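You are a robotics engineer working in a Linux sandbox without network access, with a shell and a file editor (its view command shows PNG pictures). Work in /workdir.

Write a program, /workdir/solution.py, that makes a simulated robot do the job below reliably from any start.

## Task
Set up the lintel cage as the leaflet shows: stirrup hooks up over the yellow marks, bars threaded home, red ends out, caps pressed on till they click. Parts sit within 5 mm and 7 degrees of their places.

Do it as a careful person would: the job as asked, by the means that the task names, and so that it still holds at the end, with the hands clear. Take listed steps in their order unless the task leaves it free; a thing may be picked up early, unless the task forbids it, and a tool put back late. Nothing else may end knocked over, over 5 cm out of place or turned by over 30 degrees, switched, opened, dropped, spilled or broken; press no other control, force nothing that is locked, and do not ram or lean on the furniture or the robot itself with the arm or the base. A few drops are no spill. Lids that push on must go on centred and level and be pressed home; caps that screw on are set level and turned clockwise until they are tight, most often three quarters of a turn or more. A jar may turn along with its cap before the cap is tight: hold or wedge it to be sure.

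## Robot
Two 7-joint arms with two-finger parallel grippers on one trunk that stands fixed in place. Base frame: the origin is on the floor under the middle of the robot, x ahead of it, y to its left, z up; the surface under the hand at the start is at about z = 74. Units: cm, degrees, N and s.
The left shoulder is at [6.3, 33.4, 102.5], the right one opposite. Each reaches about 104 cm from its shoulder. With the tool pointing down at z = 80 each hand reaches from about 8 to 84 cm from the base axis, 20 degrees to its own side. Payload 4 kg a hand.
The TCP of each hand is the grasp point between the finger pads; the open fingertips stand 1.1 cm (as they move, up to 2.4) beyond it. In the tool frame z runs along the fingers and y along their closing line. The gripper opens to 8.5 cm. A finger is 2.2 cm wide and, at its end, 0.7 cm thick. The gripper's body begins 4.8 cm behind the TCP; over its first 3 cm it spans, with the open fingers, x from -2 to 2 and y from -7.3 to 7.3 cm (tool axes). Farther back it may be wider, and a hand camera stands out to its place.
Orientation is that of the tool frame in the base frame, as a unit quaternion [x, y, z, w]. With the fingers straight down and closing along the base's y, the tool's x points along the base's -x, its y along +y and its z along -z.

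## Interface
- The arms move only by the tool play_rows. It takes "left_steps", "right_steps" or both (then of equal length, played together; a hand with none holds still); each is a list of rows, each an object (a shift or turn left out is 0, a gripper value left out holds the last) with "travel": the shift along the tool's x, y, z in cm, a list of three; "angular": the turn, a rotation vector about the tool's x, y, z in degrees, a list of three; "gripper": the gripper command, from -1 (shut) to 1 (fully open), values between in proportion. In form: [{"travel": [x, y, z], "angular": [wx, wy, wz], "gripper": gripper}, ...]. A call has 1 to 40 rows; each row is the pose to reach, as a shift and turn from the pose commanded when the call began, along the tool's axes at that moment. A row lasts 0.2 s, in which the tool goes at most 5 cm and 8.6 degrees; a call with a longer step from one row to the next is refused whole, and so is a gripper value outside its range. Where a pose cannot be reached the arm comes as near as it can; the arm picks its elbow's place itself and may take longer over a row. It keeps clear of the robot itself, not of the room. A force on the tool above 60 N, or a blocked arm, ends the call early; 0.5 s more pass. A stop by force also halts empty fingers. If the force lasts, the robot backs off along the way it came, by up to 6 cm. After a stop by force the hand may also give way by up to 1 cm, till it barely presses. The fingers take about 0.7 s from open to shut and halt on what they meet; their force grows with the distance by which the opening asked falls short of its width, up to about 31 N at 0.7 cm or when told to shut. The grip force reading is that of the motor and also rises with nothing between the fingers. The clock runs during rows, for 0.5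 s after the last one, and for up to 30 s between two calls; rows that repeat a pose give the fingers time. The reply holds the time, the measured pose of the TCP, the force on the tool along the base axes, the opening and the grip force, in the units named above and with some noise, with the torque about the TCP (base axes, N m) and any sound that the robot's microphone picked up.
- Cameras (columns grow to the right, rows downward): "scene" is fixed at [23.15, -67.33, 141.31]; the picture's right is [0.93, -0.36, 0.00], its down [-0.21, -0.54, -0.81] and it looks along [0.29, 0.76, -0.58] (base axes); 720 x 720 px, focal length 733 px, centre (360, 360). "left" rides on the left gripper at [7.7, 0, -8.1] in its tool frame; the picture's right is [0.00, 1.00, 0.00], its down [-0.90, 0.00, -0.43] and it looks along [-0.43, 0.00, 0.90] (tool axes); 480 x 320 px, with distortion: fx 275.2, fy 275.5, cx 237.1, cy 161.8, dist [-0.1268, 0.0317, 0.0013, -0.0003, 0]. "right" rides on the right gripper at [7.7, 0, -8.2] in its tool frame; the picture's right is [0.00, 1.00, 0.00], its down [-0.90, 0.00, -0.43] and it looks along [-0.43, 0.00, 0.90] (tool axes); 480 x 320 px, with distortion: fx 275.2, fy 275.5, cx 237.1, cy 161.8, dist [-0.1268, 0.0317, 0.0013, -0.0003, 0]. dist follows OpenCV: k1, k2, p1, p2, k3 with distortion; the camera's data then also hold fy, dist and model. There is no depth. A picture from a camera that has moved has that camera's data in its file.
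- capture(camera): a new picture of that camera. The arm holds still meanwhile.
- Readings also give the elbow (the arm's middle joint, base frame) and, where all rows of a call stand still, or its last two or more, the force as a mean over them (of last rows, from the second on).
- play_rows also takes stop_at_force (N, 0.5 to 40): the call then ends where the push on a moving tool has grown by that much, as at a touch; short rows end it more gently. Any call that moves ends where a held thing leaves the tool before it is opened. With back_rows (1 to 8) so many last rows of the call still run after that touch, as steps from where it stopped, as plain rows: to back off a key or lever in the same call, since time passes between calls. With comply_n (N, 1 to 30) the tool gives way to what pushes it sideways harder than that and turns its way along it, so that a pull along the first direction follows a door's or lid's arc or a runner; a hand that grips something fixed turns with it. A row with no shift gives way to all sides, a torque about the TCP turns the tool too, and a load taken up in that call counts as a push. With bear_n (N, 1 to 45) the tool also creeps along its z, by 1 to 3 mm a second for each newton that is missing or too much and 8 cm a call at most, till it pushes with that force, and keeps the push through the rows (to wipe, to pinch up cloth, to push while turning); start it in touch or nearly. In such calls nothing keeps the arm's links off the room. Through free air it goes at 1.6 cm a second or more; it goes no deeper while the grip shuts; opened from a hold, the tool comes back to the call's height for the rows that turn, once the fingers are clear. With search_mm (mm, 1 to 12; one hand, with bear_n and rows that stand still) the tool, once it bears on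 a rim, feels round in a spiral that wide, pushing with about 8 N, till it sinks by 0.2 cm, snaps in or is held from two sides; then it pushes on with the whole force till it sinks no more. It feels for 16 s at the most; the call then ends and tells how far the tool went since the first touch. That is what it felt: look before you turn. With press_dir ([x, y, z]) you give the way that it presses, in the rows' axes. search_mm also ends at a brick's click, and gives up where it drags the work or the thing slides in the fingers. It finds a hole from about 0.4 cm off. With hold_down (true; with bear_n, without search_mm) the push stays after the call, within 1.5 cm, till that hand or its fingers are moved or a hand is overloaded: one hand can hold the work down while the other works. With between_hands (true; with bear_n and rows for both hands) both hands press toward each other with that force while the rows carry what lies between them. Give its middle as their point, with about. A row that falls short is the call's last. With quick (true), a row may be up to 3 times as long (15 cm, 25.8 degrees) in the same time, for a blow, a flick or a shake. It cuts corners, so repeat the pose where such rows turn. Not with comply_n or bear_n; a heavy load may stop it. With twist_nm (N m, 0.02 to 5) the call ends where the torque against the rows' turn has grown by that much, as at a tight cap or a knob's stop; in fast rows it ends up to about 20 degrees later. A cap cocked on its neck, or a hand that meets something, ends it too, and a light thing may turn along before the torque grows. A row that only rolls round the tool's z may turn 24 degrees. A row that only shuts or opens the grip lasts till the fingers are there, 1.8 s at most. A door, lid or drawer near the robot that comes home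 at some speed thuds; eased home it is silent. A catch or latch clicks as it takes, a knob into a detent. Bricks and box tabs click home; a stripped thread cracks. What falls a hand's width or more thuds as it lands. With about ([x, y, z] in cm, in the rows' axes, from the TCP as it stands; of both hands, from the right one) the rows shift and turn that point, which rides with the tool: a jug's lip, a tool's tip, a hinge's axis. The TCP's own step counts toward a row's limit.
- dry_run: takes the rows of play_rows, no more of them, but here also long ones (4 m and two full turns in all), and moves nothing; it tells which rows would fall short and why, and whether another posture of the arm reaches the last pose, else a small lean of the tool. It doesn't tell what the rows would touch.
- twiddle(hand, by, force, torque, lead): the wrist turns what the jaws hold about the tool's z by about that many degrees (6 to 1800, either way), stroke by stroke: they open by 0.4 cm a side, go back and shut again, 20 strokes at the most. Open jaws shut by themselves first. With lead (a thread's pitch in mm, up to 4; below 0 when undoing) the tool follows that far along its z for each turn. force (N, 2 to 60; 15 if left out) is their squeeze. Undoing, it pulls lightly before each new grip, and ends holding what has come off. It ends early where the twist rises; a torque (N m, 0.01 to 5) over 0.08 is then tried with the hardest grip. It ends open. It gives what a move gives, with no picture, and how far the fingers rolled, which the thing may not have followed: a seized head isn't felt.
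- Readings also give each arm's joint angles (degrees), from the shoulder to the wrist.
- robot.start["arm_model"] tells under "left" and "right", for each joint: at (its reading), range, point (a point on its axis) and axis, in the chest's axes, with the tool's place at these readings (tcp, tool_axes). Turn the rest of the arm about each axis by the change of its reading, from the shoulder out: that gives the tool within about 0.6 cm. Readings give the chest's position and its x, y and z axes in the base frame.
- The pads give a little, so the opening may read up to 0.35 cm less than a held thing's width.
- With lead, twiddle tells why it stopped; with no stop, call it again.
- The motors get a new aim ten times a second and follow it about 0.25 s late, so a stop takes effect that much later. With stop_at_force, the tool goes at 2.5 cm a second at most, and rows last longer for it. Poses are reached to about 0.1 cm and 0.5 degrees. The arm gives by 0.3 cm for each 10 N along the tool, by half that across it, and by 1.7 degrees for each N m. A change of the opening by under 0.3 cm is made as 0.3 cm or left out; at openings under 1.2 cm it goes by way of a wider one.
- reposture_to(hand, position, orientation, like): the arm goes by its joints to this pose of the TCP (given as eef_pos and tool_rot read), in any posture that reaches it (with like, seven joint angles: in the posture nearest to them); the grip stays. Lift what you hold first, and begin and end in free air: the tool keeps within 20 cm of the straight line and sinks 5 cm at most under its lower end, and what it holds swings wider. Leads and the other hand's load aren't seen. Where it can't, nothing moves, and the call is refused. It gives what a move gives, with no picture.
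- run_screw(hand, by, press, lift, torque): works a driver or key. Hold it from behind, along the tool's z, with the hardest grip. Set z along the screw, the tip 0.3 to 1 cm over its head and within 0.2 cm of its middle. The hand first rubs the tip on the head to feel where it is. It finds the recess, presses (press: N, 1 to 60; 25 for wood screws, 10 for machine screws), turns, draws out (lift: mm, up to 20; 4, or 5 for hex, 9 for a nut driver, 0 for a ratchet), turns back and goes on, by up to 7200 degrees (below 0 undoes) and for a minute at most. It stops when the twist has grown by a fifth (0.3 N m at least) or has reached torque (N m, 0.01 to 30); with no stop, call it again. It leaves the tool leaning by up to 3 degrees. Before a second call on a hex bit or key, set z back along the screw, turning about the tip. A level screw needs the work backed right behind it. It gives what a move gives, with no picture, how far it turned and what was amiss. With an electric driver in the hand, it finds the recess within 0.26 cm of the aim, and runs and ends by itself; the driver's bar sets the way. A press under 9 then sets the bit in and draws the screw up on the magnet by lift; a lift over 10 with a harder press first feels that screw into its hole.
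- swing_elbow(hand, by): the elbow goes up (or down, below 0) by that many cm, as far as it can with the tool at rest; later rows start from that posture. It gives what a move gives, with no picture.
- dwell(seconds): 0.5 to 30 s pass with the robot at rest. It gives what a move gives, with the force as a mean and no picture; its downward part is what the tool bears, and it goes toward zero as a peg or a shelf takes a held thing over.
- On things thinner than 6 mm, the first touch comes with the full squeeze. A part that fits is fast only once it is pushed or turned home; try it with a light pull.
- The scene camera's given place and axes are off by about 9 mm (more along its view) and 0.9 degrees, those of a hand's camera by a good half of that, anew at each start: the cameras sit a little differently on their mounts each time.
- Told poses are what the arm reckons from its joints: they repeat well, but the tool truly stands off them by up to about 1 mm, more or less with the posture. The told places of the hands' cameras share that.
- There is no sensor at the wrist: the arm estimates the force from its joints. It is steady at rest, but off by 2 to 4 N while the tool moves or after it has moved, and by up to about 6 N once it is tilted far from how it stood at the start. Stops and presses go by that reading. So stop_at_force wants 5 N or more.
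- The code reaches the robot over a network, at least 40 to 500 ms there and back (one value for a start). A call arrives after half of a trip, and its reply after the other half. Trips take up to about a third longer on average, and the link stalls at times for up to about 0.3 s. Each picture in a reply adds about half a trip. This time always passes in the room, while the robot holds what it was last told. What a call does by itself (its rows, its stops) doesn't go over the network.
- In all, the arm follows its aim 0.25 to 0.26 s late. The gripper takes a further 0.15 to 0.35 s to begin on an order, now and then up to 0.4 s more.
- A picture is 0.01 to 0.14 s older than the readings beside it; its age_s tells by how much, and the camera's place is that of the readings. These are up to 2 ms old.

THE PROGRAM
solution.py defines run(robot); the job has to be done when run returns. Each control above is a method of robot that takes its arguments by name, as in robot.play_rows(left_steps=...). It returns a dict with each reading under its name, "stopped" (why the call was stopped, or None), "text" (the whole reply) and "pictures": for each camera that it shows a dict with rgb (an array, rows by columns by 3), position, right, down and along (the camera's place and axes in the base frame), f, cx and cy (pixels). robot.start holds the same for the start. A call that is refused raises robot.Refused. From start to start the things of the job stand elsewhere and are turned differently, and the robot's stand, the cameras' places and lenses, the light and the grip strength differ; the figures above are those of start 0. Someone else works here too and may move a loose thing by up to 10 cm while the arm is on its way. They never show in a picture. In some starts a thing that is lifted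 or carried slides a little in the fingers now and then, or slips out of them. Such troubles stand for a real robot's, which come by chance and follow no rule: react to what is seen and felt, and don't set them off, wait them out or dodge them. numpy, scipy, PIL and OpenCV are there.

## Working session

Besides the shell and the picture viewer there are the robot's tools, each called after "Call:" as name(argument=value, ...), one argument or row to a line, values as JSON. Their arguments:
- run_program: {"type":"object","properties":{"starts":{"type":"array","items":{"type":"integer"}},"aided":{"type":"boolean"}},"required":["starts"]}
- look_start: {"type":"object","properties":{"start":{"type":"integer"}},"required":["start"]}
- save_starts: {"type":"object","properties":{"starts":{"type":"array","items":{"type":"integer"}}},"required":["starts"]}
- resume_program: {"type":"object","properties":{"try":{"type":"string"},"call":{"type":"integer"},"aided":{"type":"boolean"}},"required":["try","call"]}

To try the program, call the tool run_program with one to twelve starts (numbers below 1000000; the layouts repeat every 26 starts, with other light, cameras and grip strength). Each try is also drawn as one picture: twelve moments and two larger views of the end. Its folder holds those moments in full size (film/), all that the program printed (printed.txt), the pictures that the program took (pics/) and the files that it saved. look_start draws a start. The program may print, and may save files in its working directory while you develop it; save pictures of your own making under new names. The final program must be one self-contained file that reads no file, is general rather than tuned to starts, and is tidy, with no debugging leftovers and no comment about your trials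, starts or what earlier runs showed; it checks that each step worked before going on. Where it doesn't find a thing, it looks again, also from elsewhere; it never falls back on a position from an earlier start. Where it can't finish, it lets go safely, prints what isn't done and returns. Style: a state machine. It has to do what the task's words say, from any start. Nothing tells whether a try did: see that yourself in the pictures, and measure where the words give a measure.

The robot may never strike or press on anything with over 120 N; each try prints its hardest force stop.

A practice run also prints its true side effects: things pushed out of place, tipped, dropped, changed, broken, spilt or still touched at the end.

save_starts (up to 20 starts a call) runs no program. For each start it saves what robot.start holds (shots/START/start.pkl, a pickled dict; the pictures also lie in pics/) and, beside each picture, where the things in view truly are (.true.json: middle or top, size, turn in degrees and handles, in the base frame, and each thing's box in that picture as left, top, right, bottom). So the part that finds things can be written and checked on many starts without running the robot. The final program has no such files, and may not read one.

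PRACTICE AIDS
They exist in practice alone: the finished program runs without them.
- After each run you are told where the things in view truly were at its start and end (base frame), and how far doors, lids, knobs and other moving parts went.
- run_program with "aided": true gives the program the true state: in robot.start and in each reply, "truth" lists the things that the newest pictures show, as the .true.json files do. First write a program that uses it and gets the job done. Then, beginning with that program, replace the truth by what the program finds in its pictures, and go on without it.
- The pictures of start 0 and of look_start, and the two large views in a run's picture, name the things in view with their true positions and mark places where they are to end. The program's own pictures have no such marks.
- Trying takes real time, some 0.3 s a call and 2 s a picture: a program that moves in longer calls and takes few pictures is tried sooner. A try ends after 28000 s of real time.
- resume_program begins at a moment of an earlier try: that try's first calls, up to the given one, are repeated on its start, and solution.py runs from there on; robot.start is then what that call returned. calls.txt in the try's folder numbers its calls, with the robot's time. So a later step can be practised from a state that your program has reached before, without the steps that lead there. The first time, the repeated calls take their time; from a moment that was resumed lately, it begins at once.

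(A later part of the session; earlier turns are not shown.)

Call:
run_program(
  starts=[222,223,224,225,226,227,228,229,230,231,232,233],
)

```text
start 222: the program ran to its end; ended at 749 s after 376 calls; force stops 0; side effects: none; picture: runs/043_start222/film.png
truly, at the start (base frame, cm): lintel stirrup middle [46.8, 38.3, 80.3], turned -88.0 degrees; lintel stirrup middle [46.9, 33.3, 80.3], turned -88.0 degrees; lintel stirrup middle [47.1, 28.3, 80.3], turned -88.0 degrees; lintel stirrup middle [47.2, 23.3, 80.3], turned -88.0 degrees; lintel stirrup middle [47.3, 18.3, 80.3], turned -88.0 degrees; red-ended bar middle [44.2, -10.7, 76.1], turned -178.0 degrees; red-ended bar middle [48.0, -10.6, 76.1], turned 2.0 degrees; red-ended bar middle [52.0, -10.5, 76.1], turned 2.0 degrees; red-ended bar middle [56.2, -10.4, 76.1], turned -178.0 degrees; mushroom cap middle [73.9, -2.9, 76.4], turned 177.0 degrees; mushroom cap middle [74.1, -10.7, 76.4], turned 177.0 degrees; mushroom cap middle [74.3, -18.4, 76.4], turned 177.0 degrees; mushroom cap middle [74.6, -26.2, 76.4], turned 177.0 degrees
truly, at the end (base frame, cm): lintel stirrup middle [64.4, 37.0, 83.0], turned -88.0 degrees; lintel stirrup middle [64.4, 31.2, 83.0], turned 91.0 degrees; lintel stirrup middle [64.6, 25.7, 83.0], turned -88.0 degrees; lintel stirrup middle [64.7, 20.2, 83.0], turned 92.0 degrees; lintel stirrup middle [65.0, 14.8, 83.0], turned -88.0 degrees; red-ended bar middle [61.6, 23.1, 87.0], turned -178.0 degrees; red-ended bar middle [67.8, 23.2, 87.0], turned 2.0 degrees; red-ended bar middle [61.6, 23.1, 78.8], turned 2.0 degrees; red-ended bar middle [67.8, 23.2, 78.8], turned -178.0 degrees; mushroom cap middle [62.1, 4.2, 87.0], turned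 -180.0 degrees; mushroom cap middle [68.3, 4.4, 87.0], turned -179.0 degrees; mushroom cap middle [62.1, 4.2, 78.8], turned 2.0 degrees; mushroom cap middle [68.3, 4.4, 78.8], turned 2.0 degrees
The cage is set up.

start 223: the program ran to its end; ended at 1006 s after 514 calls; force stops 0; side effects: none; picture: runs/043_start223/film.png
truly, at the start (base frame, cm): lintel stirrup middle [42.2, 34.5, 80.3], turned -91.0 degrees; lintel stirrup middle [42.1, 29.5, 80.3], turned -91.0 degrees; lintel stirrup middle [42.1, 24.5, 80.3], turned -91.0 degrees; lintel stirrup middle [42.0, 19.5, 80.3], turned -91.0 degrees; lintel stirrup middle [42.0, 14.5, 80.3], turned -91.0 degrees; red-ended bar middle [37.7, -14.3, 76.1], turned 179.0 degrees; red-ended bar middle [41.5, -14.3, 76.1], turned -1.0 degrees; red-ended bar middle [45.5, -14.4, 76.1], turned -1.0 degrees; red-ended bar middle [49.7, -14.4, 76.1], turned 179.0 degrees; mushroom cap middle [67.7, -7.6, 76.4], turned 175.0 degrees; mushroom cap middle [67.6, -15.4, 76.4], turned 175.0 degrees; mushroom cap middle [67.5, -23.2, 76.4], turned 175.0 degrees; mushroom cap middle [67.4, -31.0, 76.4], turned 175.0 degrees
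truly, at the end (base frame, cm): lintel stirrup middle [59.6, 32.6, 83.0], turned -91.0 degrees; lintel stirrup middle [59.5, 26.9, 83.0], turned 90.0 degrees; lintel stirrup middle [59.4, 21.6, 83.0], turned -91.0 degrees; lintel stirrup middle [59.4, 15.8, 83.0], turned 89.0 degrees; lintel stirrup middle [59.5, 10.4, 83.0], turned -91.0 degrees; red-ended bar middle [56.4, 18.8, 87.0], turned 179.0 degrees; red-ended bar middle [62.6, 18.7, 87.0], turned -1.0 degrees; red-ended bar middle [56.4, 18.7, 78.8], turned -1.0 degrees; red-ended bar middle [62.6, 18.6, 78.8], turned 179.0 degrees; mushroom cap middle [56.1, -0.1, 87.0], turned 178.0 degrees; mushroom cap middle [56.2, -0.1, 78.8], turned 0.0 degrees; mushroom cap middle [62.4, -0.2, 87.0], turned -1.0 degrees; mushroom cap middle [62.4, -0.3, 78.8], turned -1.0 degrees
press_cap: stopped in row 2 (right hand): the held thing left the tool
press_cap: stopped in row 1 (right hand): the held thing left the tool
pick: the cap is no longer where it was
pick: the right arm cannot change its posture
lay_down: the cap has shifted too far in the fingers
The cage is set up.

start 224: the program ran to its end; ended at 842 s after 435 calls; force stops 0; side effects: none; picture: runs/043_start224/film.png
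truly, at the start (base frame, cm): lintel stirrup middle [44.7, 36.5, 80.3], turned -93.0 degrees; lintel stirrup middle [44.4, 31.5, 80.3], turned -93.0 degrees; lintel stirrup middle [44.2, 26.5, 80.3], turned -93.0 degrees; lintel stirrup middle [44.0, 21.5, 80.3], turned -93.0 degrees; lintel stirrup middle [43.7, 16.5, 80.3], turned -93.0 degrees; red-ended bar middle [38.5, -12.1, 76.1], turned 177.0 degrees; red-ended bar middle [42.3, -12.3, 76.1], turned -3.0 degrees; red-ended bar middle [46.3, -12.5, 76.1], turned -3.0 degrees; red-ended bar middle [50.4, -12.7, 76.1], turned 177.0 degrees; mushroom cap middle [68.7, -6.5, 76.4], turned 173.0 degrees; mushroom cap middle [68.3, -14.3, 76.4], turned 173.0 degrees; mushroom cap middle [67.9, -22.1, 76.4], turned 173.0 degrees; mushroom cap middle [67.6, -29.9, 76.4], turned 173.0 degrees
truly, at the end (base frame, cm): lintel stirrup middle [62.0, 34.0, 83.0], turned -93.0 degrees; lintel stirrup middle [61.7, 28.3, 83.0], turned 88.0 degrees; lintel stirrup middle [61.6, 22.9, 83.0], turned -93.0 degrees; lintel stirrup middle [61.2, 17.2, 83.0], turned 88.0 degrees; lintel stirrup middle [61.1, 12.0, 83.0], turned -93.0 degrees; red-ended bar middle [58.3, 20.3, 87.0], turned 177.0 degrees; red-ended bar middle [64.6, 20.0, 87.0], turned -3.0 degrees; red-ended bar middle [58.3, 20.2, 78.8], turned -3.0 degrees; red-ended bar middle [64.5, 20.0, 78.8], turned 177.0 degrees; mushroom cap middle [57.4, 1.4, 87.0], turned 177.0 degrees; mushroom cap middle [63.7, 1.1, 87.0], turned 177.0 degrees; mushroom cap middle [57.4, 1.4, 78.8], turned 176.0 degrees; mushroom cap middle [63.6, 1.1, 78.8], turned -2.0 degrees
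thread_bar: stopped in row 6 (right hand): the held thing left the tool
The cage is set up.

start 225: the program ran to its end; ended at 786 s after 394 calls; force stops 0; side effects: none; picture: runs/043_start225/film.png
truly, at the start (base frame, cm): lintel stirrup middle [40.6, 38.4, 80.3], turned -83.0 degrees; lintel stirrup middle [41.1, 33.4, 80.3], turned -83.0 degrees; lintel stirrup middle [41.7, 28.5, 80.3], turned -83.0 degrees; lintel stirrup middle [42.3, 23.5, 80.3], turned -83.0 degrees; lintel stirrup middle [42.9, 18.5, 80.3], turned -83.0 degrees; red-ended bar middle [42.4, -10.6, 76.1], turned -173.0 degrees; red-ended bar middle [46.2, -10.2, 76.1], turned 7.0 degrees; red-ended bar middle [50.2, -9.7, 76.1], turned 7.0 degrees; red-ended bar middle [54.3, -9.2, 76.1], turned -173.0 degrees; mushroom cap middle [71.3, -0.1, 76.4], turned -177.0 degrees; mushroom cap middle [72.2, -7.9, 76.4], turned -177.0 degrees; mushroom cap middle [73.1, -15.6, 76.4], turned -177.0 degrees; mushroom cap middle [74.0, -23.4, 76.4], turned -177.0 degrees
truly, at the end (base frame, cm): lintel stirrup middle [58.2, 38.7, 83.0], turned -83.0 degrees; lintel stirrup middle [58.8, 33.0, 83.0], turned 98.0 degrees; lintel stirrup middle [59.5, 27.8, 83.0], turned -83.0 degrees; lintel stirrup middle [60.0, 22.1, 83.0], turned 97.0 degrees; lintel stirrup middle [60.7, 16.8, 83.0], turned -84.0 degrees; red-ended bar middle [56.7, 24.6, 87.0], turned -173.0 degrees; red-ended bar middle [62.9, 25.3, 87.0], turned 7.0 degrees; red-ended bar middle [56.7, 24.6, 78.8], turned 7.0 degrees; red-ended bar middle [62.9, 25.3, 78.8], turned -173.0 degrees; mushroom cap middle [58.9, 5.8, 87.0], turned 7.0 degrees; mushroom cap middle [65.1, 6.6, 87.0], turned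 -174.0 degrees; mushroom cap middle [58.9, 5.8, 78.8], turned 165.0 degrees; mushroom cap middle [65.1, 6.6, 78.8], turned 7.0 degrees
thread_bar: stopped in row 2 (right hand): the held thing left the tool
The cage is set up.

start 226: the program ran to its end; ended at 642 s after 363 calls; force stops 0; side effects: none; picture: runs/043_start226/film.png
truly, at the start (base frame, cm): lintel stirrup middle [51.4, 30.1, 80.3], turned -96.0 degrees; lintel stirrup middle [50.9, 25.2, 80.3], turned -96.0 degrees; lintel stirrup middle [50.3, 20.2, 80.3], turned -96.0 degrees; lintel stirrup middle [49.8, 15.2, 80.3], turned -96.0 degrees; lintel stirrup middle [49.3, 10.2, 80.3], turned -96.0 degrees; red-ended bar middle [42.4, -18.1, 76.1], turned 174.0 degrees; red-ended bar middle [46.2, -18.5, 76.1], turned -6.0 degrees; red-ended bar middle [50.2, -18.9, 76.1], turned -6.0 degrees; red-ended bar middle [54.3, -19.3, 76.1], turned 174.0 degrees; mushroom cap middle [72.9, -14.2, 76.4], turned 170.0 degrees; mushroom cap middle [72.1, -21.9, 76.4], turned 170.0 degrees; mushroom cap middle [71.3, -29.7, 76.4], turned 170.0 degrees; mushroom cap middle [70.5, -37.5, 76.4], turned 170.0 degrees
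truly, at the end (base frame, cm): lintel stirrup middle [68.6, 26.6, 83.0], turned -96.0 degrees; lintel stirrup middle [68.0, 20.8, 83.0], turned 84.0 degrees; lintel stirrup middle [67.5, 15.6, 83.0], turned -96.0 degrees; lintel stirrup middle [66.8, 10.0, 83.0], turned 85.0 degrees; lintel stirrup middle [66.4, 4.7, 83.0], turned -96.0 degrees; red-ended bar middle [64.0, 13.1, 87.0], turned 174.0 degrees; red-ended bar middle [70.3, 12.5, 87.0], turned -6.0 degrees; red-ended bar middle [64.1, 13.1, 78.8], turned -6.0 degrees; red-ended bar middle [70.3, 12.5, 78.8], turned 174.0 degrees; mushroom cap middle [62.1, -5.7, 87.0], turned 173.0 degrees; mushroom cap middle [68.3, -6.3, 87.0], turned 173.0 degrees; mushroom cap middle [62.1, -5.7, 78.8], turned 172.0 degrees; mushroom cap middle [68.3, -6.3, 78.8], turned 173.0 degrees
The cage is set up.

start 227: the program ran to its end; ended at 848 s after 404 calls; force stops 0; side effects: none; picture: runs/043_start227/film.png
truly, at the start (base frame, cm): lintel stirrup middle [46.3, 30.0, 80.3], turned -91.0 degrees; lintel stirrup middle [46.2, 25.0, 80.3], turned -91.0 degrees; lintel stirrup middle [46.0, 20.0, 80.3], turned -91.0 degrees; lintel stirrup middle [45.9, 15.0, 80.3], turned -91.0 degrees; lintel stirrup middle [45.8, 10.0, 80.3], turned -91.0 degrees; red-ended bar middle [41.3, -18.8, 76.1], turned 179.0 degrees; red-ended bar middle [45.1, -18.8, 76.1], turned -1.0 degrees; red-ended bar middle [49.1, -18.9, 76.1], turned -1.0 degrees; red-ended bar middle [53.3, -19.0, 76.1], turned 179.0 degrees; mushroom cap middle [71.4, -12.4, 76.4], turned 175.0 degrees; mushroom cap middle [71.2, -20.2, 76.4], turned 175.0 degrees; mushroom cap middle [71.0, -27.9, 76.4], turned 175.0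 degrees; mushroom cap middle [70.9, -35.7, 76.4], turned 175.0 degrees
truly, at the end (base frame, cm): lintel stirrup middle [63.8, 27.6, 83.0], turned -91.0 degrees; lintel stirrup middle [63.6, 22.4, 83.0], turned 89.0 degrees; lintel stirrup middle [63.5, 16.7, 83.0], turned -91.0 degrees; lintel stirrup middle [63.4, 11.3, 83.0], turned 89.0 degrees; lintel stirrup middle [63.3, 5.7, 83.0], turned -91.0 degrees; red-ended bar middle [60.3, 14.1, 87.0], turned 179.0 degrees; red-ended bar middle [66.5, 14.0, 87.0], turned -1.0 degrees; red-ended bar middle [60.3, 14.1, 78.8], turned -1.0 degrees; red-ended bar middle [66.5, 14.0, 78.8], turned 179.0 degrees; mushroom cap middle [59.9, -4.7, 87.0], turned -1.0 degrees; mushroom cap middle [66.1, -4.9, 87.0], turned 0.0 degrees; mushroom cap middle [59.9, -4.7, 78.8], turned 179.0 degrees; mushroom cap middle [66.1, -4.9, 78.8], turned 176.0 degrees
press_cap: stopped in row 1 (right hand): the held thing left the tool
The cage is set up.

start 228: the program ran to its end; ended at 636 s after 370 calls; force stops 0; side effects: none; picture: runs/043_start228/film.png
truly, at the start (base frame, cm): lintel stirrup middle [39.1, 30.5, 80.3], turned -89.0 degrees; lintel stirrup middle [39.2, 25.5, 80.3], turned -89.0 degrees; lintel stirrup middle [39.2, 20.5, 80.3], turned -89.0 degrees; lintel stirrup middle [39.3, 15.5, 80.3], turned -89.0 degrees; lintel stirrup middle [39.3, 10.5, 80.3], turned -89.0 degrees; red-ended bar middle [35.7, -18.4, 76.1], turned -179.0 degrees; red-ended bar middle [39.5, -18.4, 76.1], turned 1.0 degrees; red-ended bar middle [43.5, -18.3, 76.1], turned 1.0 degrees; red-ended bar middle [47.7, -18.3, 76.1], turned -179.0 degrees; mushroom cap middle [65.5, -11.0, 76.4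], turned 176.0 degrees; mushroom cap middle [65.6, -18.8, 76.4], turned 176.0 degrees; mushroom cap middle [65.7, -26.6, 76.4], turned 176.0 degrees; mushroom cap middle [65.8, -34.4, 76.4], turned 176.0 degrees; leaflet middle [84.2, -9.0, 87.3], turned -88.0 degrees
truly, at the end (base frame, cm): lintel stirrup middle [56.6, 28.9, 83.0], turned -89.0 degrees; lintel stirrup middle [56.7, 23.2, 83.0], turned 91.0 degrees; lintel stirrup middle [56.8, 17.9, 83.0], turned -89.0 degrees; lintel stirrup middle [56.7, 12.2, 83.0], turned 91.0 degrees; lintel stirrup middle [56.9, 6.8, 83.0], turned -89.0 degrees; red-ended bar middle [53.7, 15.1, 87.0], turned -179.0 degrees; red-ended bar middle [59.9, 15.1, 87.0], turned 1.0 degrees; red-ended bar middle [53.7, 15.1, 78.8], turned 1.0 degrees; red-ended bar middle [59.9, 15.1, 78.8], turned -179.0 degrees; mushroom cap middle [53.9, -3.8, 87.0], turned 180.0 degrees; mushroom cap middle [60.1, -3.7, 87.0], turned 1.0 degrees; mushroom cap middle [53.8, -3.8, 78.8], turned 179.0 degrees; mushroom cap middle [60.1, -3.7, 78.8], turned 14.0 degrees; leaflet middle [84.2, -9.0, 87.3], turned -88.0 degrees
The cage is set up.

start 229: the program ran to its end; ended at 650 s after 370 calls; force stops 0; side effects: none; picture: runs/043_start229/film.png
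truly, at the start (base frame, cm): lintel stirrup middle [40.4, 40.8, 80.3], turned -88.0 degrees; lintel stirrup middle [40.6, 35.8, 80.3], turned -88.0 degrees; lintel stirrup middle [40.8, 30.8, 80.3], turned -88.0 degrees; lintel stirrup middle [41.0, 25.8, 80.3], turned -88.0 degrees; lintel stirrup middle [41.2, 20.8, 80.3], turned -88.0 degrees; red-ended bar middle [38.6, -8.2, 76.1], turned -178.0 degrees; red-ended bar middle [42.4, -8.0, 76.1], turned 2.0 degrees; red-ended bar middle [46.4, -7.9, 76.1], turned 2.0 degrees; red-ended bar middle [50.6, -7.7, 76.1], turned -178.0 degrees; mushroom cap middle [68.2, 0.1, 76.4], turned 178.0 degrees; mushroom cap middle [68.5, -7.7, 76.4], turned 178.0 degrees; mushroom cap middle [68.8, -15.4, 76.4], turned 178.0 degrees; mushroom cap middle [69.2, -23.2, 76.4], turned 178.0 degrees
truly, at the end (base frame, cm): lintel stirrup middle [57.9, 39.8, 83.0], turned -88.0 degrees; lintel stirrup middle [58.2, 34.0, 83.0], turned 92.0 degrees; lintel stirrup middle [58.5, 28.8, 83.0], turned -87.0 degrees; lintel stirrup middle [58.6, 23.1, 83.0], turned 93.0 degrees; lintel stirrup middle [59.0, 17.7, 83.0], turned -87.0 degrees; red-ended bar middle [55.4, 25.9, 87.0], turned -178.0 degrees; red-ended bar middle [61.6, 26.1, 87.0], turned 2.0 degrees; red-ended bar middle [55.4, 25.9, 78.8], turned 2.0 degrees; red-ended bar middle [61.6, 26.1, 78.8], turned -177.0 degrees; mushroom cap middle [56.2, 7.0, 87.0], turned -178.0 degrees; mushroom cap middle [62.4, 7.3, 87.0], turned -180.0 degrees; mushroom cap middle [56.3, 7.0, 78.8], turned -178.0 degrees; mushroom cap middle [62.5, 7.3, 78.8], turned 3.0 degrees
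The cage is set up.

start 230: the program ran to its end; ended at 656 s after 361 calls; force stops 0; side effects: none; picture: runs/043_start230/film.png
truly, at the start (base frame, cm): lintel stirrup middle [47.9, 31.1, 80.3], turned -89.0 degrees; lintel stirrup middle [48.0, 26.1, 80.3], turned -89.0 degrees; lintel stirrup middle [48.1, 21.1, 80.3], turned -89.0 degrees; lintel stirrup middle [48.2, 16.1, 80.3], turned -89.0 degrees; lintel stirrup middle [48.3, 11.1, 80.3], turned -89.0 degrees; red-ended bar middle [44.9, -17.8, 76.1], turned -179.0 degrees; red-ended bar middle [48.7, -17.8, 76.1], turned 1.0 degrees; red-ended bar middle [52.7, -17.7, 76.1], turned 1.0 degrees; red-ended bar middle [56.9, -17.6, 76.1], turned -179.0 degrees; mushroom cap middle [74.7, -10.2, 76.4], turned 177.0 degrees; mushroom cap middle [74.8, -18.0, 76.4], turned 177.0 degrees; mushroom cap middle [75.0, -25.8, 76.4], turned 177.0 degrees; mushroom cap middle [75.1, -33.6, 76.4], turned 177.0 degrees
truly, at the end (base frame, cm): lintel stirrup middle [65.5, 29.7, 83.0], turned -89.0 degrees; lintel stirrup middle [65.6, 24.1, 83.0], turned 91.0 degrees; lintel stirrup middle [65.6, 18.5, 83.0], turned -88.0 degrees; lintel stirrup middle [65.7, 13.0, 83.0], turned 92.0 degrees; lintel stirrup middle [65.9, 7.5, 83.0], turned -89.0 degrees; red-ended bar middle [62.6, 15.8, 87.0], turned -179.0 degrees; red-ended bar middle [68.8, 15.9, 87.0], turned 1.0 degrees; red-ended bar middle [62.6, 15.8, 78.8], turned 1.0 degrees; red-ended bar middle [68.8, 15.9, 78.8], turned -179.0 degrees; mushroom cap middle [63.0, -3.1, 87.0], turned -179.0 degrees; mushroom cap middle [69.2, -3.0, 87.0], turned 180.0 degrees; mushroom cap middle [63.0, -3.1, 78.8], turned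 -179.0 degrees; mushroom cap middle [69.1, -3.0, 78.8], turned 3.0 degrees
The cage is set up.

start 231: the program ran to its end; ended at 653 s after 371 calls; force stops 0; side effects: none; picture: runs/043_start231/film.png
truly, at the start (base frame, cm): lintel stirrup middle [41.1, 41.9, 80.3], turned -85.0 degrees; lintel stirrup middle [41.6, 37.0, 80.3], turned -85.0 degrees; lintel stirrup middle [42.0, 32.0, 80.3], turned -85.0 degrees; lintel stirrup middle [42.5, 27.0, 80.3], turned -85.0 degrees; lintel stirrup middle [43.0, 22.0, 80.3], turned -85.0 degrees; red-ended bar middle [41.8, -7.1, 76.1], turned -175.0 degrees; red-ended bar middle [45.6, -6.7, 76.1], turned 5.0 degrees; red-ended bar middle [49.6, -6.4, 76.1], turned 5.0 degrees; red-ended bar middle [53.8, -6.0, 76.1], turned -175.0 degrees; mushroom cap middle [70.9, 2.8, 76.4], turned -179.0 degrees; mushroom cap middle [71.7, -5.0, 76.4], turned -179.0 degrees; mushroom cap middle [72.4, -12.8, 76.4], turned -179.0 degrees; mushroom cap middle [73.1, -20.5, 76.4], turned -179.0 degrees
truly, at the end (base frame, cm): lintel stirrup middle [58.6, 41.9, 83.0], turned -85.0 degrees; lintel stirrup middle [59.2, 36.2, 83.0], turned 96.0 degrees; lintel stirrup middle [59.8, 30.9, 83.0], turned -84.0 degrees; lintel stirrup middle [60.2, 25.2, 83.0], turned 96.0 degrees; lintel stirrup middle [60.9, 19.9, 83.0], turned -84.0 degrees; red-ended bar middle [56.9, 27.8, 87.0], turned -175.0 degrees; red-ended bar middle [63.1, 28.4, 87.0], turned 5.0 degrees; red-ended bar middle [56.9, 27.8, 78.8], turned 5.0 degrees; red-ended bar middle [63.1, 28.4, 78.8], turned -175.0 degrees; mushroom cap middle [58.6, 9.0, 87.0], turned -178.0 degrees; mushroom cap middle [64.9, 9.6, 87.0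], turned -175.0 degrees; mushroom cap middle [58.6, 9.0, 78.8], turned 9.0 degrees; mushroom cap middle [64.9, 9.6, 78.8], turned 6.0 degrees
The cage is set up.

start 232: the program ran to its end; ended at 727 s after 365 calls; force stops 0; side effects: none; picture: runs/043_start232/film.png
truly, at the start (base frame, cm): lintel stirrup middle [48.9, 31.9, 80.3], turned -90.0 degrees; lintel stirrup middle [48.9, 26.9, 80.3], turned -90.0 degrees; lintel stirrup middle [48.9, 21.9, 80.3], turned -90.0 degrees; lintel stirrup middle [48.9, 16.9, 80.3], turned -90.0 degrees; lintel stirrup middle [48.9, 11.9, 80.3], turned -90.0 degrees; red-ended bar middle [45.1, -17.0, 76.1], turned -180.0 degrees; red-ended bar middle [48.9, -16.9, 76.1], turned 0.0 degrees; red-ended bar middle [52.9, -16.9, 76.1], turned 0.0 degrees; red-ended bar middle [57.1, -16.9, 76.1], turned -180.0 degrees; mushroom cap middle [75.0, -9.8, 76.4], turned 176.0 degrees; mushroom cap middle [75.0, -17.6, 76.4], turned 176.0 degrees; mushroom cap middle [75.1, -25.4, 76.4], turned 176.0 degrees; mushroom cap middle [75.1, -33.2, 76.4], turned 176.0 degrees
truly, at the end (base frame, cm): lintel stirrup middle [66.5, 30.0, 83.0], turned -90.0 degrees; lintel stirrup middle [66.4, 24.5, 83.0], turned 90.0 degrees; lintel stirrup middle [66.5, 19.2, 83.0], turned -90.0 degrees; lintel stirrup middle [66.4, 13.5, 83.0], turned 90.0 degrees; lintel stirrup middle [66.6, 8.0, 83.0], turned -90.0 degrees; red-ended bar middle [63.3, 16.4, 87.0], turned -180.0 degrees; red-ended bar middle [69.5, 16.4, 87.0], turned 0.0 degrees; red-ended bar middle [63.3, 16.4, 78.8], turned 0.0 degrees; red-ended bar middle [69.5, 16.4, 78.8], turned -180.0 degrees; mushroom cap middle [63.4, -2.5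, 87.0], turned 0.0 degrees; mushroom cap middle [69.6, -2.5, 87.0], turned 178.0 degrees; mushroom cap middle [63.4, -2.5, 78.8], turned 179.0 degrees; mushroom cap middle [69.6, -2.5, 78.8], turned 180.0 degrees
The cage is set up.

start 233: the program ran to its end; ended at 727 s after 368 calls; force stops 0; side effects: none; picture: runs/043_start233/film.png
truly, at the start (base frame, cm): lintel stirrup middle [36.8, 42.6, 80.3], turned -87.0 degrees; lintel stirrup middle [37.0, 37.6, 80.3], turned -87.0 degrees; lintel stirrup middle [37.2, 32.6, 80.3], turned -87.0 degrees; lintel stirrup middle [37.5, 27.6, 80.3], turned -87.0 degrees; lintel stirrup middle [37.7, 22.6, 80.3], turned -87.0 degrees; red-ended bar middle [35.2, -6.4, 76.1], turned -177.0 degrees; red-ended bar middle [39.0, -6.2, 76.1], turned 3.0 degrees; red-ended bar middle [43.0, -6.0, 76.1], turned 3.0 degrees; red-ended bar middle [47.2, -5.8, 76.1], turned -177.0 degrees; mushroom cap middle [64.7, 2.1, 76.4], turned 179.0 degrees; mushroom cap middle [65.1, -5.7, 76.4], turned 179.0 degrees; mushroom cap middle [65.5, -13.5, 76.4], turned 179.0 degrees; mushroom cap middle [65.8, -21.3, 76.4], turned 179.0 degrees
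truly, at the end (base frame, cm): lintel stirrup middle [54.2, 41.7, 83.0], turned -87.0 degrees; lintel stirrup middle [54.6, 35.9, 83.0], turned 93.0 degrees; lintel stirrup middle [54.9, 30.5, 83.0], turned -87.0 degrees; lintel stirrup middle [55.1, 25.0, 83.0], turned 93.0 degrees; lintel stirrup middle [55.5, 19.5, 83.0], turned -87.0 degrees; red-ended bar middle [51.8, 27.7, 87.0], turned -177.0 degrees; red-ended bar middle [58.1, 28.0, 87.0], turned 3.0 degrees; red-ended bar middle [51.9, 27.7, 78.8], turned 3.0 degrees; red-ended bar middle [58.1, 28.0, 78.8], turned -177.0 degrees; mushroom cap middle [52.7, 8.9, 87.0], turned -178.0 degrees; mushroom cap middle [59.0, 9.2, 87.0], turned -178.0 degrees; mushroom cap middle [52.8, 8.9, 78.8], turned -179.0 degrees; mushroom cap middle [59.0, 9.1, 78.8], turned 3.0 degrees
The cage is set up.
```

View /workdir/runs/043_start223/film.png

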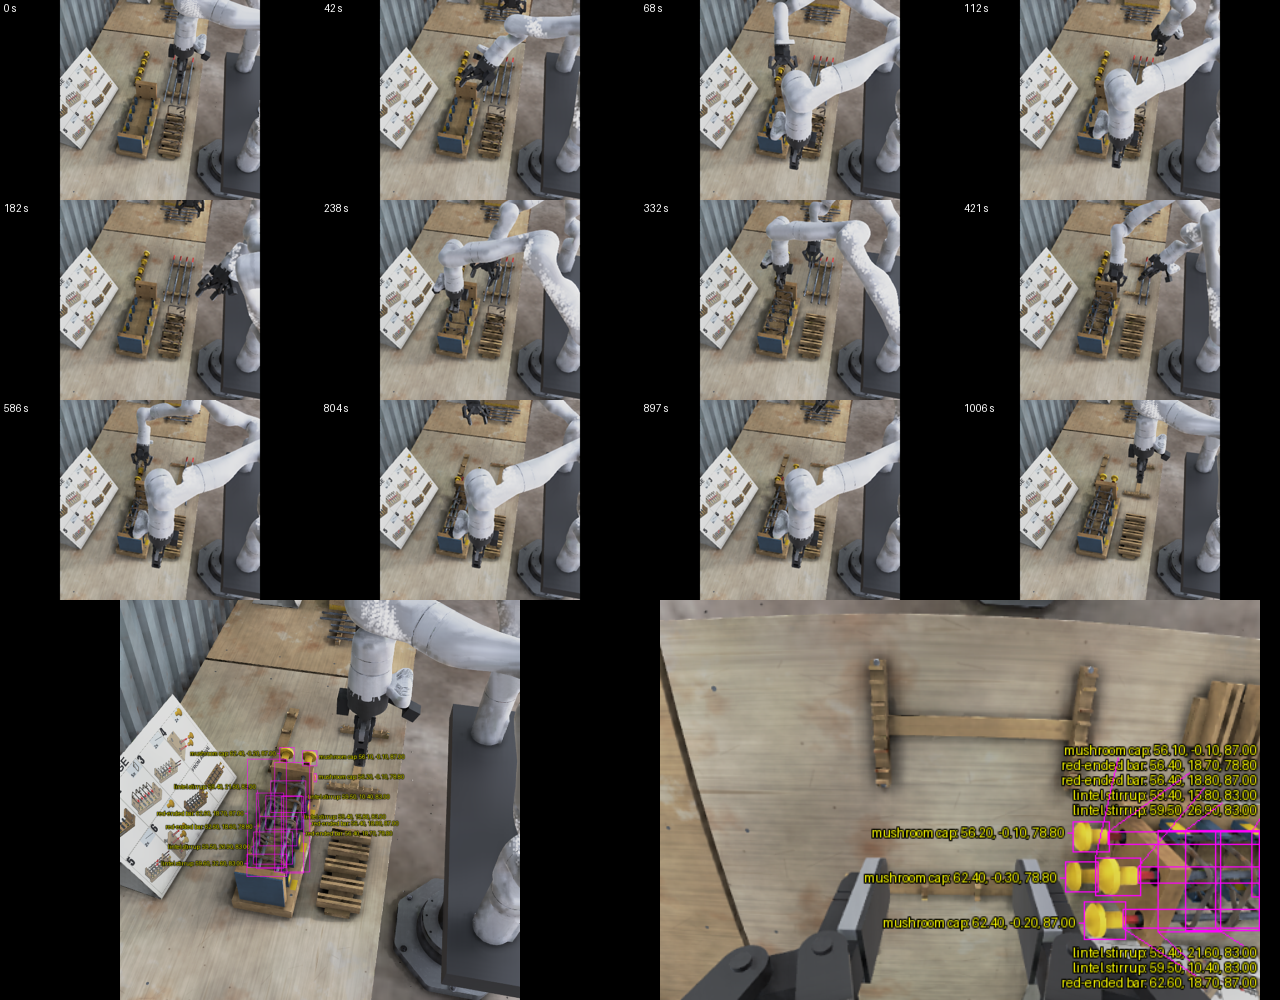

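Call:
run_program(
  starts=[234,235,236,237,238,239,240],
)

```text
start 234: the program ran to its end; ended at 640 s after 358 calls; force stops 0; side effects: none; picture: runs/044_start234/film.png
truly, at the start (base frame, cm): lintel stirrup middle [49.1, 39.3, 80.3], turned -96.0 degrees; lintel stirrup middle [48.6, 34.4, 80.3], turned -96.0 degrees; lintel stirrup middle [48.0, 29.4, 80.3], turned -96.0 degrees; lintel stirrup middle [47.5, 24.4, 80.3], turned -96.0 degrees; lintel stirrup middle [46.9, 19.5, 80.3], turned -96.0 degrees; red-ended bar middle [39.8, -8.8, 76.1], turned 174.0 degrees; red-ended bar middle [43.6, -9.2, 76.1], turned -6.0 degrees; red-ended bar middle [47.5, -9.7, 76.1], turned -6.0 degrees; red-ended bar middle [51.7, -10.2, 76.1], turned 174.0 degrees; mushroom cap middle [70.3, -5.2, 76.4], turned 169.0 degrees; mushroom cap middle [69.4, -12.9, 76.4], turned 169.0 degrees; mushroom cap middle [68.5, -20.7, 76.4], turned 169.0 degrees; mushroom cap middle [67.7, -28.4, 76.4], turned 169.0 degrees
truly, at the end (base frame, cm): lintel stirrup middle [66.2, 35.7, 83.0], turned -96.0 degrees; lintel stirrup middle [65.6, 30.0, 83.0], turned 84.0 degrees; lintel stirrup middle [65.1, 24.4, 83.0], turned -97.0 degrees; lintel stirrup middle [64.4, 19.1, 83.0], turned 84.0 degrees; lintel stirrup middle [64.0, 13.7, 83.0], turned -96.0 degrees; red-ended bar middle [61.7, 22.2, 87.0], turned 174.0 degrees; red-ended bar middle [67.9, 21.5, 87.0], turned -6.0 degrees; red-ended bar middle [61.7, 22.2, 78.8], turned -6.0 degrees; red-ended bar middle [67.9, 21.5, 78.8], turned 174.0 degrees; mushroom cap middle [59.5, 3.5, 87.0], turned -6.0 degrees; mushroom cap middle [65.7, 2.8, 87.0], turned 173.0 degrees; mushroom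 cap middle [59.5, 3.5, 78.8], turned -2.0 degrees; mushroom cap middle [65.8, 2.8, 78.8], turned -6.0 degrees
The cage is set up.

start 235: the program ran to its end; ended at 659 s after 369 calls; force stops 0; side effects: none; picture: runs/044_start235/film.png
truly, at the start (base frame, cm): lintel stirrup middle [44.6, 37.9, 80.3], turned -92.0 degrees; lintel stirrup middle [44.4, 32.9, 80.3], turned -92.0 degrees; lintel stirrup middle [44.3, 27.9, 80.3], turned -92.0 degrees; lintel stirrup middle [44.1, 22.9, 80.3], turned -92.0 degrees; lintel stirrup middle [43.9, 17.9, 80.3], turned -92.0 degrees; red-ended bar middle [39.0, -10.8, 76.1], turned 178.0 degrees; red-ended bar middle [42.8, -11.0, 76.1], turned -2.0 degrees; red-ended bar middle [46.8, -11.1, 76.1], turned -2.0 degrees; red-ended bar middle [51.0, -11.3, 76.1], turned 178.0 degrees; mushroom cap middle [69.1, -4.8, 76.4], turned 174.0 degrees; mushroom cap middle [68.9, -12.6, 76.4], turned 174.0 degrees; mushroom cap middle [68.6, -20.4, 76.4], turned 174.0 degrees; mushroom cap middle [68.3, -28.2, 76.4], turned 174.0 degrees
truly, at the end (base frame, cm): lintel stirrup middle [61.8, 29.9, 83.0], turned 89.0 degrees; lintel stirrup middle [61.6, 24.5, 83.0], turned -92.0 degrees; lintel stirrup middle [61.4, 19.0, 83.0], turned 88.0 degrees; lintel stirrup middle [61.3, 13.3, 83.0], turned -92.0 degrees; red-ended bar middle [58.5, 21.8, 87.0], turned 178.0 degrees; red-ended bar middle [64.7, 21.6, 87.0], turned -2.0 degrees; red-ended bar middle [58.4, 21.8, 78.8], turned -2.0 degrees; red-ended bar middle [64.7, 21.6, 78.8], turned 178.0 degrees; mushroom cap middle [57.8, 2.9, 87.0], turned -2.0 degrees; mushroom cap middle [64.0, 2.7, 87.0], turned 178.0 degrees; mushroom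 cap middle [57.8, 2.9, 78.8], turned 177.0 degrees; mushroom cap middle [64.0, 2.7, 78.8], turned 177.0 degrees
The cage is set up.

start 236: the program ran to its end; ended at 641 s after 366 calls; force stops 0; side effects: none; picture: runs/044_start236/film.png
truly, at the start (base frame, cm): lintel stirrup middle [49.0, 38.8, 80.3], turned -89.0 degrees; lintel stirrup middle [49.1, 33.9, 80.3], turned -89.0 degrees; lintel stirrup middle [49.2, 28.9, 80.3], turned -89.0 degrees; lintel stirrup middle [49.3, 23.9, 80.3], turned -89.0 degrees; lintel stirrup middle [49.5, 18.9, 80.3], turned -89.0 degrees; red-ended bar middle [46.3, -10.1, 76.1], turned -179.0 degrees; red-ended bar middle [50.1, -10.0, 76.1], turned 1.0 degrees; red-ended bar middle [54.1, -9.9, 76.1], turned 1.0 degrees; red-ended bar middle [58.3, -9.8, 76.1], turned -179.0 degrees; mushroom cap middle [76.0, -2.3, 76.4], turned 177.0 degrees; mushroom cap middle [76.2, -10.1, 76.4], turned 177.0 degrees; mushroom cap middle [76.4, -17.9, 76.4], turned 177.0 degrees; mushroom cap middle [76.6, -25.7, 76.4], turned 177.0 degrees
truly, at the end (base frame, cm): lintel stirrup middle [66.4, 37.6, 83.0], turned -89.0 degrees; lintel stirrup middle [66.7, 31.8, 83.0], turned 91.0 degrees; lintel stirrup middle [66.9, 26.6, 83.0], turned -89.0 degrees; lintel stirrup middle [67.0, 20.8, 83.0], turned 91.0 degrees; lintel stirrup middle [67.2, 15.5, 83.0], turned -89.0 degrees; red-ended bar middle [63.7, 23.6, 87.0], turned -179.0 degrees; red-ended bar middle [70.0, 23.8, 87.0], turned 1.0 degrees; red-ended bar middle [63.7, 23.6, 78.8], turned 1.0 degrees; red-ended bar middle [70.0, 23.8, 78.8], turned -179.0 degrees; mushroom cap middle [64.2, 4.7, 87.0], turned -180.0 degrees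; mushroom cap middle [70.5, 4.9, 87.0], turned -179.0 degrees; mushroom cap middle [64.2, 4.7, 78.8], turned -179.0 degrees; mushroom cap middle [70.4, 4.9, 78.8], turned 180.0 degrees
The cage is set up.

start 237: the program ran to its end; ended at 832 s after 390 calls; force stops 0; side effects: none; picture: runs/044_start237/film.png
truly, at the start (base frame, cm): lintel stirrup middle [40.0, 30.7, 80.3], turned -90.0 degrees; lintel stirrup middle [40.0, 25.7, 80.3], turned -90.0 degrees; lintel stirrup middle [40.0, 20.7, 80.3], turned -90.0 degrees; lintel stirrup middle [40.0, 15.7, 80.3], turned -90.0 degrees; lintel stirrup middle [39.9, 10.7, 80.3], turned -90.0 degrees; red-ended bar middle [35.9, -18.1, 76.1], turned 180.0 degrees; red-ended bar middle [39.8, -18.1, 76.1], turned 0.0 degrees; red-ended bar middle [43.8, -18.2, 76.1], turned 0.0 degrees; red-ended bar middle [47.9, -18.2, 76.1], turned 180.0 degrees; mushroom cap middle [65.9, -11.2, 76.4], turned 176.0 degrees; mushroom cap middle [65.9, -19.0, 76.4], turned 176.0 degrees; mushroom cap middle [65.8, -26.8, 76.4], turned 176.0 degrees; mushroom cap middle [65.8, -34.6, 76.4], turned 176.0 degrees
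truly, at the end (base frame, cm): lintel stirrup middle [57.6, 28.7, 83.0], turned -90.0 degrees; lintel stirrup middle [57.5, 23.2, 83.0], turned 90.0 degrees; lintel stirrup middle [57.6, 17.7, 83.0], turned -90.0 degrees; lintel stirrup middle [57.4, 12.2, 83.0], turned 90.0 degrees; lintel stirrup middle [57.5, 6.9, 83.0], turned -90.0 degrees; red-ended bar middle [54.3, 15.1, 87.0], turned 180.0 degrees; red-ended bar middle [60.6, 15.1, 87.0], turned 0.0 degrees; red-ended bar middle [54.3, 15.1, 78.8], turned 0.0 degrees; red-ended bar middle [60.6, 15.1, 78.8], turned 180.0 degrees; mushroom cap middle [54.3, -3.8, 87.0], turned 0.0 degrees; mushroom cap middle [60.5, -3.8, 87.0], turned 180.0 degrees; mushroom cap middle [54.3, -3.8, 78.8], turned 180.0 degrees; mushroom cap middle [60.5, -3.8, 78.8], turned 180.0 degrees
press_cap: stopped in row 6 (right hand): the held thing left the tool
press_cap: the cap is not in the fingers
The cage is set up.

start 238: the program ran to its end; ended at 801 s after 375 calls; force stops 0; side effects: none; picture: runs/044_start238/film.png
truly, at the start (base frame, cm): lintel stirrup middle [41.9, 28.5, 80.3], turned -90.0 degrees; lintel stirrup middle [42.0, 23.5, 80.3], turned -90.0 degrees; lintel stirrup middle [42.0, 18.5, 80.3], turned -90.0 degrees; lintel stirrup middle [42.0, 13.5, 80.3], turned -90.0 degrees; lintel stirrup middle [42.0, 8.5, 80.3], turned -90.0 degrees; red-ended bar middle [38.2, -20.4, 76.1], turned -180.0 degrees; red-ended bar middle [42.0, -20.4, 76.1], turned 0.0 degrees; red-ended bar middle [46.0, -20.4, 76.1], turned 0.0 degrees; red-ended bar middle [50.2, -20.4, 76.1], turned -180.0 degrees; mushroom cap middle [68.1, -13.3, 76.4], turned 176.0 degrees; mushroom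 cap middle [68.1, -21.1, 76.4], turned 176.0 degrees; mushroom cap middle [68.2, -28.9, 76.4], turned 176.0 degrees; mushroom cap middle [68.2, -36.7, 76.4], turned 176.0 degrees
truly, at the end (base frame, cm): lintel stirrup middle [59.3, 26.8, 83.0], turned -90.0 degrees; lintel stirrup middle [59.4, 21.0, 83.0], turned 91.0 degrees; lintel stirrup middle [59.6, 15.8, 83.0], turned -90.0 degrees; lintel stirrup middle [59.4, 10.1, 83.0], turned 91.0 degrees; lintel stirrup middle [59.6, 4.6, 83.0], turned -89.0 degrees; red-ended bar middle [56.4, 12.9, 87.0], turned -180.0 degrees; red-ended bar middle [62.6, 13.0, 87.0], turned 0.0 degrees; red-ended bar middle [56.4, 12.9, 78.8], turned 0.0 degrees; red-ended bar middle [62.6, 13.0, 78.8], turned -180.0 degrees; mushroom cap middle [56.4, -6.0, 87.0], turned 179.0 degrees; mushroom cap middle [62.7, -5.9, 87.0], turned 180.0 degrees; mushroom cap middle [56.5, -6.0, 78.8], turned 180.0 degrees; mushroom cap middle [62.7, -5.9, 78.8], turned 171.0 degrees
The cage is set up.

start 239: the program ran to its end; ended at 643 s after 359 calls; force stops 0; side effects: none; picture: runs/044_start239/film.png
truly, at the start (base frame, cm): lintel stirrup middle [49.0, 33.2, 80.3], turned -94.0 degrees; lintel stirrup middle [48.6, 28.2, 80.3], turned -94.0 degrees; lintel stirrup middle [48.2, 23.2, 80.3], turned -94.0 degrees; lintel stirrup middle [47.9, 18.2, 80.3], turned -94.0 degrees; lintel stirrup middle [47.5, 13.2, 80.3], turned -94.0 degrees; red-ended bar middle [41.5, -15.3, 76.1], turned 176.0 degrees; red-ended bar middle [45.3, -15.6, 76.1], turned -4.0 degrees; red-ended bar middle [49.3, -15.9, 76.1], turned -4.0 degrees; red-ended bar middle [53.4, -16.2, 76.1], turned 176.0 degrees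; mushroom cap middle [71.8, -10.5, 76.4], turned 172.0 degrees; mushroom cap middle [71.2, -18.3, 76.4], turned 172.0 degrees; mushroom cap middle [70.7, -26.0, 76.4], turned 172.0 degrees; mushroom cap middle [70.1, -33.8, 76.4], turned 172.0 degrees
truly, at the end (base frame, cm): lintel stirrup middle [66.3, 30.2, 83.0], turned -94.0 degrees; lintel stirrup middle [65.9, 24.3, 83.0], turned 86.0 degrees; lintel stirrup middle [65.6, 19.2, 83.0], turned -94.0 degrees; lintel stirrup middle [65.1, 13.4, 83.0], turned 86.0 degrees; lintel stirrup middle [64.7, 7.9, 83.0], turned -94.0 degrees; red-ended bar middle [62.2, 16.6, 87.0], turned 176.0 degrees; red-ended bar middle [68.4, 16.1, 87.0], turned -4.0 degrees; red-ended bar middle [62.2, 16.6, 78.8], turned -4.0 degrees; red-ended bar middle [68.4, 16.1, 78.8], turned 176.0 degrees; mushroom cap middle [60.7, -2.3, 87.0], turned -4.0 degrees; mushroom cap middle [67.0, -2.7, 87.0], turned 97.0 degrees; mushroom cap middle [60.8, -2.3, 78.8], turned -4.0 degrees; mushroom cap middle [67.0, -2.7, 78.8], turned 175.0 degrees
The cage is set up.

start 240: the program ran to its end; ended at 850 s after 446 calls; force stops 0; side effects: none; picture: runs/044_start240/film.png
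truly, at the start (base frame, cm): lintel stirrup middle [41.9, 32.9, 80.3], turned -88.0 degrees; lintel stirrup middle [42.0, 27.9, 80.3], turned -88.0 degrees; lintel stirrup middle [42.2, 22.9, 80.3], turned -88.0 degrees; lintel stirrup middle [42.4, 17.9, 80.3], turned -88.0 degrees; lintel stirrup middle [42.5, 12.9, 80.3], turned -88.0 degrees; red-ended bar middle [39.6, -16.1, 76.1], turned -178.0 degrees; red-ended bar middle [43.4, -16.0, 76.1], turned 2.0 degrees; red-ended bar middle [47.4, -15.8, 76.1], turned 2.0 degrees; red-ended bar middle [51.6, -15.7, 76.1], turned -178.0 degrees; mushroom cap middle [69.2, -8.1, 76.4], turned 178.0 degrees; mushroom cap middle [69.5, -15.9, 76.4], turned 178.0 degrees; mushroom cap middle [69.7, -23.7, 76.4], turned 178.0 degrees; mushroom cap middle [70.0, -31.5, 76.4], turned 178.0 degrees
truly, at the end (base frame, cm): lintel stirrup middle [59.3, 31.7, 83.0], turned -88.0 degrees; lintel stirrup middle [59.6, 26.0, 83.0], turned 93.0 degrees; lintel stirrup middle [59.7, 20.6, 83.0], turned -87.0 degrees; lintel stirrup middle [59.9, 15.0, 83.0], turned 92.0 degrees; lintel stirrup middle [60.2, 9.7, 83.0], turned -88.0 degrees; red-ended bar middle [56.8, 17.8, 87.0], turned -178.0 degrees; red-ended bar middle [63.0, 18.0, 87.0], turned 2.0 degrees; red-ended bar middle [56.8, 17.8, 78.8], turned 2.0 degrees; red-ended bar middle [63.0, 18.0, 78.8], turned -178.0 degrees; mushroom cap middle [57.4, -1.1, 87.0], turned -179.0 degrees; mushroom cap middle [57.4, -1.1, 78.8], turned -178.0 degrees; mushroom cap middle [63.6, -0.9, 78.8], turned 4.0 degrees; mushroom cap middle [63.6, -0.9, 87.0], turned 2.0 degrees
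press_cap: stopped in row 7 (right hand): the held thing left the tool
The cage is set up.
```

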